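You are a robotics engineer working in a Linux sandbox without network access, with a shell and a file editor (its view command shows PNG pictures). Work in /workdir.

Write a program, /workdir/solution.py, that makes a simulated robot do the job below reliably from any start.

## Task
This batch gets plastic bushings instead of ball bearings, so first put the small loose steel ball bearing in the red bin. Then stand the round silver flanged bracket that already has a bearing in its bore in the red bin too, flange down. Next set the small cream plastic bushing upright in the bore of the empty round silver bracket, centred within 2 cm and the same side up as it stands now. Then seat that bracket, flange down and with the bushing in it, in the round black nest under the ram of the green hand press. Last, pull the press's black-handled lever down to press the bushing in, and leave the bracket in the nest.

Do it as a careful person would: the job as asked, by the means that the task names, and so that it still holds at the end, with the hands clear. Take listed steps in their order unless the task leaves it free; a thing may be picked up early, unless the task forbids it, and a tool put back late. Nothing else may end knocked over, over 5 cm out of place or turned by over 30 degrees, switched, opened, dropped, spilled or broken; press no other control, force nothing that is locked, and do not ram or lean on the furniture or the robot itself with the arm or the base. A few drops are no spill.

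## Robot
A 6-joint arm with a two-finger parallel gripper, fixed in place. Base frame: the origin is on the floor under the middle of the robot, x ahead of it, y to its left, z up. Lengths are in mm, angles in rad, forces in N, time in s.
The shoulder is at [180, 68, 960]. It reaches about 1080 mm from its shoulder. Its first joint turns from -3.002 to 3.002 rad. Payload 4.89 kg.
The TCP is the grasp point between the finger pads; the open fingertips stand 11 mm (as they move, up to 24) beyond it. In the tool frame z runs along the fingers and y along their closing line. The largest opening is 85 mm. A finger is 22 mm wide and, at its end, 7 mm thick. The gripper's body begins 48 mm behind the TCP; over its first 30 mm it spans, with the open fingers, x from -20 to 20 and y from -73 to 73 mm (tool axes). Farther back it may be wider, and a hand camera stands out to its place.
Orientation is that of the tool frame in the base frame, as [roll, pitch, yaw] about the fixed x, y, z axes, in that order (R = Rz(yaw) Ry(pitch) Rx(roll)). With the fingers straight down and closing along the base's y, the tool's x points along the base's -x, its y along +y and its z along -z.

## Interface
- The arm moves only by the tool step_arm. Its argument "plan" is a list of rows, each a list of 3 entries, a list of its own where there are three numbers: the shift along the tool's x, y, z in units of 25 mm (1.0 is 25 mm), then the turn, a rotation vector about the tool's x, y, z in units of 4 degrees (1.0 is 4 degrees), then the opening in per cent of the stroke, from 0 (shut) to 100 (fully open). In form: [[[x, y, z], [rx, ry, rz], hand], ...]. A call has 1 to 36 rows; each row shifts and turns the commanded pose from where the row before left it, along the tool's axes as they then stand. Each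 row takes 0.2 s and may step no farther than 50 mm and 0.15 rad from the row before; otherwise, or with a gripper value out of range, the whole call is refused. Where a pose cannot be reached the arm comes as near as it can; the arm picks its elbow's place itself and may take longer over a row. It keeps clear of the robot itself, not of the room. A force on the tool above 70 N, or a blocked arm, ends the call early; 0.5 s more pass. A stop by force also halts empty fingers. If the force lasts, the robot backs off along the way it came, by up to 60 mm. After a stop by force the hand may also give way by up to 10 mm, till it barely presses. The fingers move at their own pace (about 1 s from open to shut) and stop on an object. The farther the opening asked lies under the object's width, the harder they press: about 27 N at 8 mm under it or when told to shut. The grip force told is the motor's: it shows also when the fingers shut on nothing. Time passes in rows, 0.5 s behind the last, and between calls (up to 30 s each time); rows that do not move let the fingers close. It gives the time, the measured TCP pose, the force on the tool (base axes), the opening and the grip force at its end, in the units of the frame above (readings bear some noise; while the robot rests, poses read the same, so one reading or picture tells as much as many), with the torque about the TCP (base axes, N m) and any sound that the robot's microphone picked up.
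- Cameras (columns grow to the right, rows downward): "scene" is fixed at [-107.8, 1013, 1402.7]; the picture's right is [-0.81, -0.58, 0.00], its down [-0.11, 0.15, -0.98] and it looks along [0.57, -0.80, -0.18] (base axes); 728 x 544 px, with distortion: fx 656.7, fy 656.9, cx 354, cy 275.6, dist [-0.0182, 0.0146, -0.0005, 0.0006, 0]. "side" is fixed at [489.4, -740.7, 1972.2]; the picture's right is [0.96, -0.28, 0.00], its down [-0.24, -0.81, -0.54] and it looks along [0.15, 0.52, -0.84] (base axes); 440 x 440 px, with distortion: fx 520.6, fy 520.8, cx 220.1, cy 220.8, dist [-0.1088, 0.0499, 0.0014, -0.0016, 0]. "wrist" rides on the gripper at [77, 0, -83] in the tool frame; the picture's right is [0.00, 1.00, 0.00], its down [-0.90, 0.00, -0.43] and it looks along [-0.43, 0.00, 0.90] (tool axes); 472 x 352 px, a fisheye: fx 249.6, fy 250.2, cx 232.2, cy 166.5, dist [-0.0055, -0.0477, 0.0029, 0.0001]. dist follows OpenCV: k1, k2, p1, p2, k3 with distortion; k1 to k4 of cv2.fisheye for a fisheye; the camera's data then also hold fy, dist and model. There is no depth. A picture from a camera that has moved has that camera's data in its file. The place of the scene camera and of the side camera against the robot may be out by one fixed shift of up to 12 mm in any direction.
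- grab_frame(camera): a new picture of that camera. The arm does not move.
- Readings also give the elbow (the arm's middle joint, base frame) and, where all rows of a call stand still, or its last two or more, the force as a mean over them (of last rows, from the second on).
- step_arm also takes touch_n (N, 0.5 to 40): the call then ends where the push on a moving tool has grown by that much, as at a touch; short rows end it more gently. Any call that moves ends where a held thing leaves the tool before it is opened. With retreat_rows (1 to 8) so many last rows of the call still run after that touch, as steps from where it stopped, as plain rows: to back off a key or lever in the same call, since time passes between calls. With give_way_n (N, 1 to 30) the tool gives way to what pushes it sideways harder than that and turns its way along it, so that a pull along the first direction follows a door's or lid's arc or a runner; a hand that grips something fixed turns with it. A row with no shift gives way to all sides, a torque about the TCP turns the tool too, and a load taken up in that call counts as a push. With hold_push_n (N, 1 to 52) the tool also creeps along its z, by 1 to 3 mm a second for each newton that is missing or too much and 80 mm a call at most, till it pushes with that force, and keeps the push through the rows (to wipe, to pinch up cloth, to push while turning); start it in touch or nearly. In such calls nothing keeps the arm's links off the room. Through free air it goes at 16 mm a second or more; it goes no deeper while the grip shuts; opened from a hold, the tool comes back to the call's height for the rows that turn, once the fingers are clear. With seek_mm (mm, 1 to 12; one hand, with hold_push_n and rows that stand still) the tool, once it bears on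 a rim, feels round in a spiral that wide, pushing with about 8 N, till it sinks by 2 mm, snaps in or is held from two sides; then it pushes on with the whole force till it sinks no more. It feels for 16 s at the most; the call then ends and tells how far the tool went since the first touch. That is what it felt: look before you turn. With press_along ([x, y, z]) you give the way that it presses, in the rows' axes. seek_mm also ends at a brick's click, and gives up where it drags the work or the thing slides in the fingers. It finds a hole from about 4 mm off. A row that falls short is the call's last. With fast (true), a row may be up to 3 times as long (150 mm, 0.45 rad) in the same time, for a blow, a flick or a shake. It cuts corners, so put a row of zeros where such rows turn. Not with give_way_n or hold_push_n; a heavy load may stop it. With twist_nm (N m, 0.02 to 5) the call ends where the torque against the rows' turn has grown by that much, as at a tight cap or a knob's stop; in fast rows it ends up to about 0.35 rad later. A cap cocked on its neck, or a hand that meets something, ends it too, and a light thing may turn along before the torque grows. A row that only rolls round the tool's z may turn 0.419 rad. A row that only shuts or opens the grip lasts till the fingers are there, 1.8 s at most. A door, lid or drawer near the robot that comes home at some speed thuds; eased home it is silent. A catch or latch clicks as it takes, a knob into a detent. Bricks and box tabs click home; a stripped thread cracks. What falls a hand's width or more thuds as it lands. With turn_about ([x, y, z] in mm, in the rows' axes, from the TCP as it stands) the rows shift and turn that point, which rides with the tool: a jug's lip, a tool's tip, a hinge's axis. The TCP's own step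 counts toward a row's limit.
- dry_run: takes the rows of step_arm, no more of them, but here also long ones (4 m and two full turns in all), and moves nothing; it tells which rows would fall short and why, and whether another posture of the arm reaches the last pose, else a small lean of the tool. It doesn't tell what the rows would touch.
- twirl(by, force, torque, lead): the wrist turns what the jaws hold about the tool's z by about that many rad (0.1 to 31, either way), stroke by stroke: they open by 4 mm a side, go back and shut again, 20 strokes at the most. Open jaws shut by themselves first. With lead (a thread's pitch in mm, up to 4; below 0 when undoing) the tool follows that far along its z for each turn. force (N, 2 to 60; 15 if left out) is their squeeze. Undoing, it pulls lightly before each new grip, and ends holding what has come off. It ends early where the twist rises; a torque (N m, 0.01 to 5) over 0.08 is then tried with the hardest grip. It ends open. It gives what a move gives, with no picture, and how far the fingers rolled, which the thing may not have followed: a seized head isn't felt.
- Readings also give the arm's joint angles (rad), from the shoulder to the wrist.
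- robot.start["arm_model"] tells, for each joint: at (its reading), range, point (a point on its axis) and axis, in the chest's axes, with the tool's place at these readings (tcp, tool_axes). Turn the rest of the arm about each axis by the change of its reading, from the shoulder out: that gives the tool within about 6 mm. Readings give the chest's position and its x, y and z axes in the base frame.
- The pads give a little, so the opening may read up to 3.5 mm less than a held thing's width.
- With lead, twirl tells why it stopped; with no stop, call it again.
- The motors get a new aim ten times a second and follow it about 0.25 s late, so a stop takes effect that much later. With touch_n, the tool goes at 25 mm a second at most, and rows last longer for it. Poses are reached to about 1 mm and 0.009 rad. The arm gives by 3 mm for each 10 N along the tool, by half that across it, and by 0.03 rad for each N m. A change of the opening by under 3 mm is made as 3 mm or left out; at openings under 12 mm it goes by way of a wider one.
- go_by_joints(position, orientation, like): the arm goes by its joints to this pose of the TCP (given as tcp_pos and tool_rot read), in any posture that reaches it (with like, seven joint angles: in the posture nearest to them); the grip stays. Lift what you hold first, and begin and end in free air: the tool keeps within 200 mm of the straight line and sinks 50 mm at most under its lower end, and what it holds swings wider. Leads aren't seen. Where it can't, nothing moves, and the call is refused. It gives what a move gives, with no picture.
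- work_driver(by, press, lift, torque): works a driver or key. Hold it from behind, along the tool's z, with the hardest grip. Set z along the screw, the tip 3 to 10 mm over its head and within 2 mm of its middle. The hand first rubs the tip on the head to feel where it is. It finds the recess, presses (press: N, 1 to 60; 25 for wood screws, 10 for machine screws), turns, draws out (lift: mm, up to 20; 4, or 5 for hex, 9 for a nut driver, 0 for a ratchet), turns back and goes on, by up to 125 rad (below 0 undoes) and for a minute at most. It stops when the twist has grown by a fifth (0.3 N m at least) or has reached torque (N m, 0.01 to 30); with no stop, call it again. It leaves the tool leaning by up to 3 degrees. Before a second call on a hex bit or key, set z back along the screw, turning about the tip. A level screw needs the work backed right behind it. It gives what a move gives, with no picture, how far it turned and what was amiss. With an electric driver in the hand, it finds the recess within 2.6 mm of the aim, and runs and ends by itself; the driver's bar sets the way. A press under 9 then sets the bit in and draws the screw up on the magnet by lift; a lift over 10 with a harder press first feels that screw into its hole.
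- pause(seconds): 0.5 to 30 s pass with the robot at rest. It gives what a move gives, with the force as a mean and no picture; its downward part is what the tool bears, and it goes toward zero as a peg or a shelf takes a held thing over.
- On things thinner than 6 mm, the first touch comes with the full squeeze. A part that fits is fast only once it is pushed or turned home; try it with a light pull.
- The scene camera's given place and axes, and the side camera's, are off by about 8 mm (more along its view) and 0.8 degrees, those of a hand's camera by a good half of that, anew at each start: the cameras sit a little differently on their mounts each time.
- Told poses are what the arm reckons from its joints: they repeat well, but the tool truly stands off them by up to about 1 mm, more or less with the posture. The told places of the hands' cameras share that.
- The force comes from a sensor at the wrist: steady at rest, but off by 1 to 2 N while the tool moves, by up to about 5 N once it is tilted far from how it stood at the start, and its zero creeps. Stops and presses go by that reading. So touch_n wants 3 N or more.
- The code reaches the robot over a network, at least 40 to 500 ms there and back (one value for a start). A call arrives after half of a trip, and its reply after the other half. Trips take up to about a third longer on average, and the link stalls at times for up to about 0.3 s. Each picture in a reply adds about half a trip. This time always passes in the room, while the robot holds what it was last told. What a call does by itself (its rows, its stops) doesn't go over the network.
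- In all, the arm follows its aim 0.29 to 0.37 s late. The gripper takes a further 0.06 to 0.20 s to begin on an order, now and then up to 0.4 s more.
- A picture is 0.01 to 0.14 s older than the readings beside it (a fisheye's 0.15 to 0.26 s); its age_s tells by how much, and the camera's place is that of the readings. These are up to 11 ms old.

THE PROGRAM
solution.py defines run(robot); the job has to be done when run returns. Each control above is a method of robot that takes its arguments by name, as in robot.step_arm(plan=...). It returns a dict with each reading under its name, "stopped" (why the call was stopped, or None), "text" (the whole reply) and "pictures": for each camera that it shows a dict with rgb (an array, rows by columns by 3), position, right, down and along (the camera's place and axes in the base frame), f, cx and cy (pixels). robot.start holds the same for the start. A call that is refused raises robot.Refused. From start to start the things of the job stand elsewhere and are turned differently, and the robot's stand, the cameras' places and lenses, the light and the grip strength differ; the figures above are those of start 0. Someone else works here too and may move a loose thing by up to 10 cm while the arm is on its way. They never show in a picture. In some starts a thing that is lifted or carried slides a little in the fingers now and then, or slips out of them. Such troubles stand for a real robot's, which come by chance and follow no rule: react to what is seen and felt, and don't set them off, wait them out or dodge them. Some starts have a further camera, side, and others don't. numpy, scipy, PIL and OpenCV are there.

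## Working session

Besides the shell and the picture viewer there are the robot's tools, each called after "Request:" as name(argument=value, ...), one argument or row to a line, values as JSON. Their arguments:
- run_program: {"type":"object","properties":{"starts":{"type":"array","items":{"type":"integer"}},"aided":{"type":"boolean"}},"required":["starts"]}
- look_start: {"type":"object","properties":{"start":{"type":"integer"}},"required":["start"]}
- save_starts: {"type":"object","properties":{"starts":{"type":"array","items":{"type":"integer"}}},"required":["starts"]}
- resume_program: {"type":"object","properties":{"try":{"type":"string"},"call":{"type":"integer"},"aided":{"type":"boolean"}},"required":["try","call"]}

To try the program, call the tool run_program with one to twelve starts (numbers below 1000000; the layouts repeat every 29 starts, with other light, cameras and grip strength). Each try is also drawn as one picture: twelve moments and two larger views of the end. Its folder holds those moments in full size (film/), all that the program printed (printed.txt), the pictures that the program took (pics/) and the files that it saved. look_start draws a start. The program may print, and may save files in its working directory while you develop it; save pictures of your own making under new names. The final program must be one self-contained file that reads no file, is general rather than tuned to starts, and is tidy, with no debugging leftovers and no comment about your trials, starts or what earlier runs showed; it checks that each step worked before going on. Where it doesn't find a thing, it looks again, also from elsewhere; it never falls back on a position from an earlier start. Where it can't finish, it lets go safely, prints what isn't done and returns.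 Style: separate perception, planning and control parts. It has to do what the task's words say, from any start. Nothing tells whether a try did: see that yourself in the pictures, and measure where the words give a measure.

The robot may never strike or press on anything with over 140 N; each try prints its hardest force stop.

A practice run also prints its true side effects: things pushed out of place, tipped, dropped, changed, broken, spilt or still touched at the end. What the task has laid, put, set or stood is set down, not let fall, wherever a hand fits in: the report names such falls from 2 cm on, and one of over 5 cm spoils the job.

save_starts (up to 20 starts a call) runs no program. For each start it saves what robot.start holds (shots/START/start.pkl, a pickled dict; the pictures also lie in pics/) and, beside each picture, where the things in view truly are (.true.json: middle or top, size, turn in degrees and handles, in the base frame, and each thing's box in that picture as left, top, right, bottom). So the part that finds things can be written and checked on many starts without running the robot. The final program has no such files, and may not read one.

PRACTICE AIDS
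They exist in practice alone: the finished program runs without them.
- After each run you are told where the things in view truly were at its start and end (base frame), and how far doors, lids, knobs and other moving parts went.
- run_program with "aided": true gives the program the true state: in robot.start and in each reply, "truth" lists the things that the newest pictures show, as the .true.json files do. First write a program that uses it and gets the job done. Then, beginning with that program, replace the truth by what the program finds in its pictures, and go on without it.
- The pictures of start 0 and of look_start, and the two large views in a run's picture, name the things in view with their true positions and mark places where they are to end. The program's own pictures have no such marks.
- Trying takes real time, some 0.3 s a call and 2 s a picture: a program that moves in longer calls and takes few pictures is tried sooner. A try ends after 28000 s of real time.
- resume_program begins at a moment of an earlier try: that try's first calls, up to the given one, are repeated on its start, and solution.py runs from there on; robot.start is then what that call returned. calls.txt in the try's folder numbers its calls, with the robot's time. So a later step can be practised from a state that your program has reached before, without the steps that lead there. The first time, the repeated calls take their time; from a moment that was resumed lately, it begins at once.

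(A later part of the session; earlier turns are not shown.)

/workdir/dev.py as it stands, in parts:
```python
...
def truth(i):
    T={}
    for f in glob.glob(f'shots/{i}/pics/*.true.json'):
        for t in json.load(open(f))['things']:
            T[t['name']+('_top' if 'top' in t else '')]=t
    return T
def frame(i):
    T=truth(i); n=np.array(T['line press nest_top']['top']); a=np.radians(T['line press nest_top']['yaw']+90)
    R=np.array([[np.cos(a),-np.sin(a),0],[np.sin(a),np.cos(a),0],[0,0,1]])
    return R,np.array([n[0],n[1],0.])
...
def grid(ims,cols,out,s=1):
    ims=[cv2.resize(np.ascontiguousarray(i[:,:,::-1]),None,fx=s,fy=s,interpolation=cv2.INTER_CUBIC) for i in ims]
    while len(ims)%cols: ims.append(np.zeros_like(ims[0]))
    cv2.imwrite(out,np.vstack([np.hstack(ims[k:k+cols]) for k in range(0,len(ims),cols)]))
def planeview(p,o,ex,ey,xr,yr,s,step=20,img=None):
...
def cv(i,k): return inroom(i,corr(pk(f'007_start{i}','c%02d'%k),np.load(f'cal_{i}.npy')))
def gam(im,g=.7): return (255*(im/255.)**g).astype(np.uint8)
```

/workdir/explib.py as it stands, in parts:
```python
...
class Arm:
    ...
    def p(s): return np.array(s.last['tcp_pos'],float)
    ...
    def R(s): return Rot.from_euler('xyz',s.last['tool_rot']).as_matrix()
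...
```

View /workdir/v/a.png

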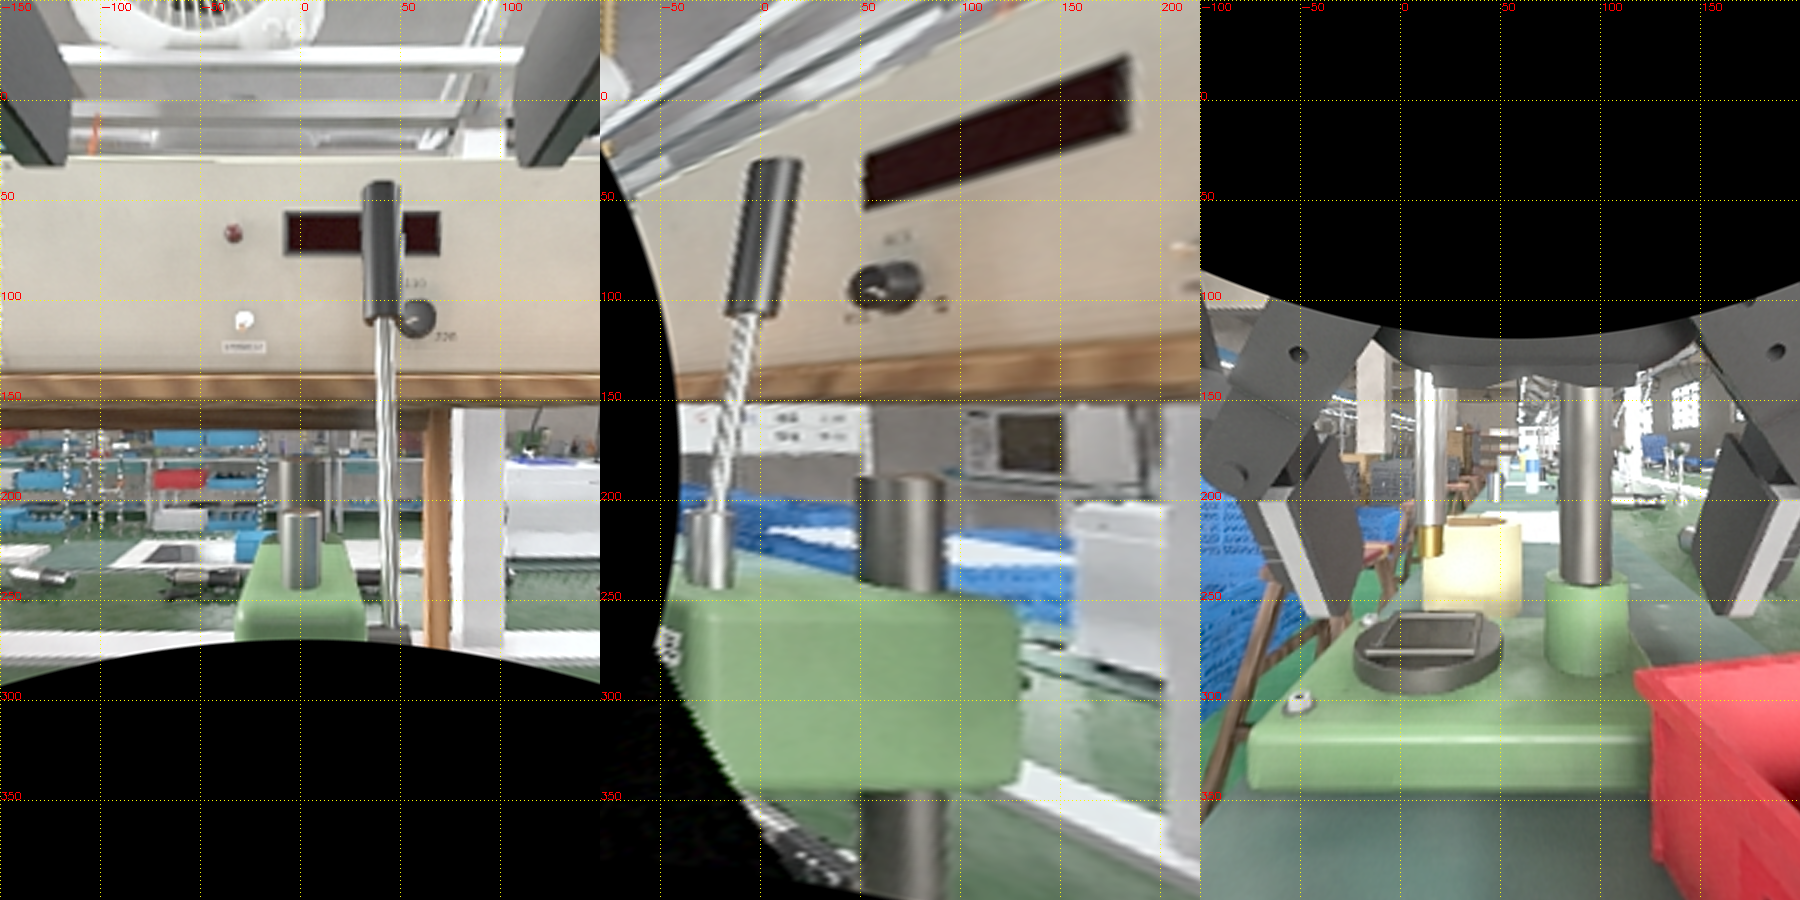

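View /workdir/v/b.png

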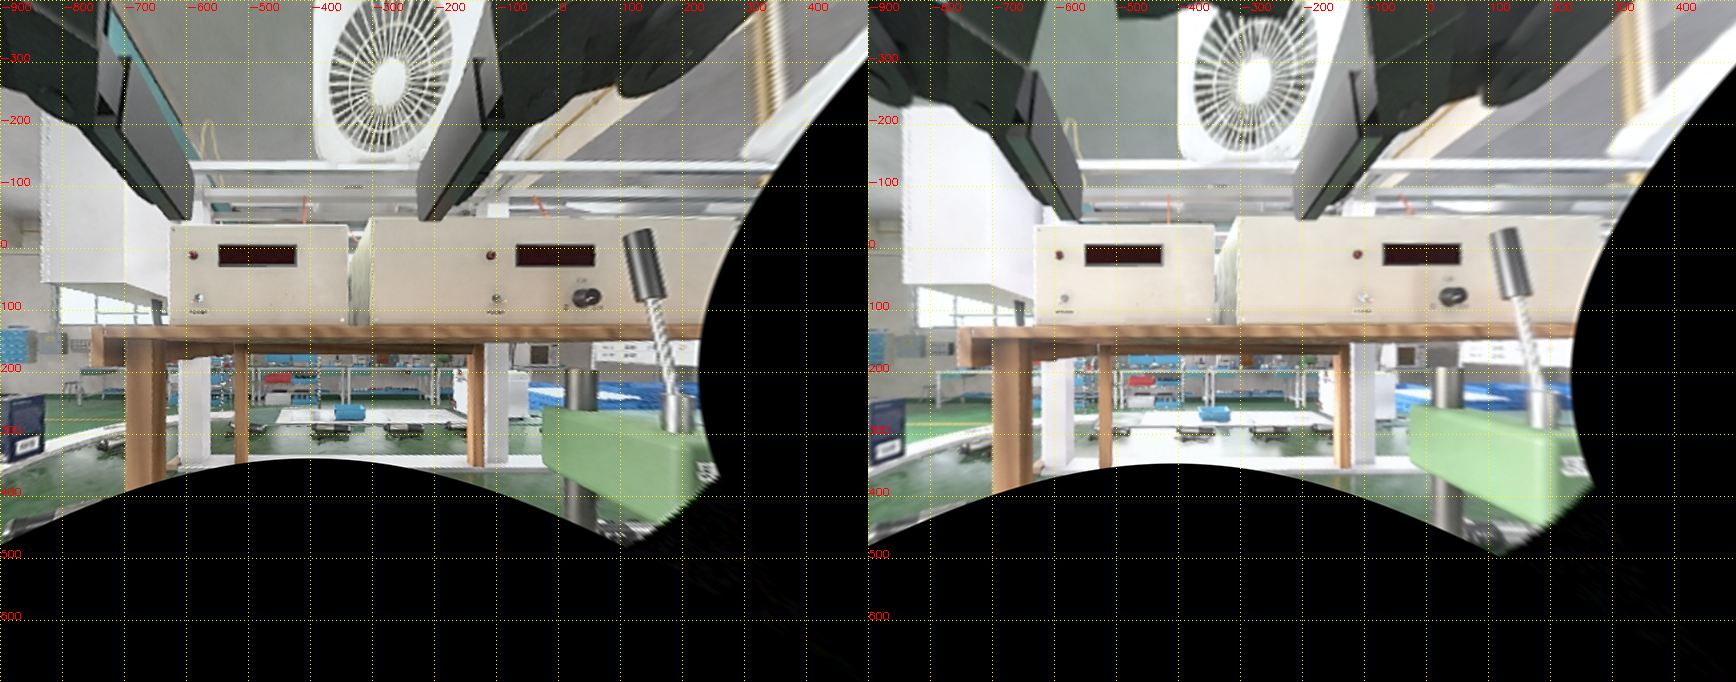

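```bash
cd /workdir; python3 - <<'E'
from dev import *
def pv(k,o,ex,ey,xr,yr,s,st,i=8): p=cv(i,k); return planeview(p,o,ex,ey,xr,yr,s,st,gam(p['rgb']))
a=[pv(0,[0,0,750],[0,1,0],[1,0,0],(-500,1150),(-220,420),1.1,100,11),pv(15,[0,0,750],[0,1,0],[1,0,0],(-500,1150),(-220,420),1.1,100,8)]
grid(a,1,'v/a.png')
b=[]
for i,k in ((11,16),(6,15),(19,12)):
    t=truth(i)['red reject bin']; R,o=frame(i); c=R.T@(t['centre']-o); y=np.radians(t['yaw'])
    b.append(pv(k,[c[0],c[1],825],[np.cos(y),np.sin(y),0],[np.sin(y),-np.cos(y),0],(-130,130),(-110,110),2.4,20,i))
grid(b,3,'v/b.png')
E
```

```text
(no output)
```

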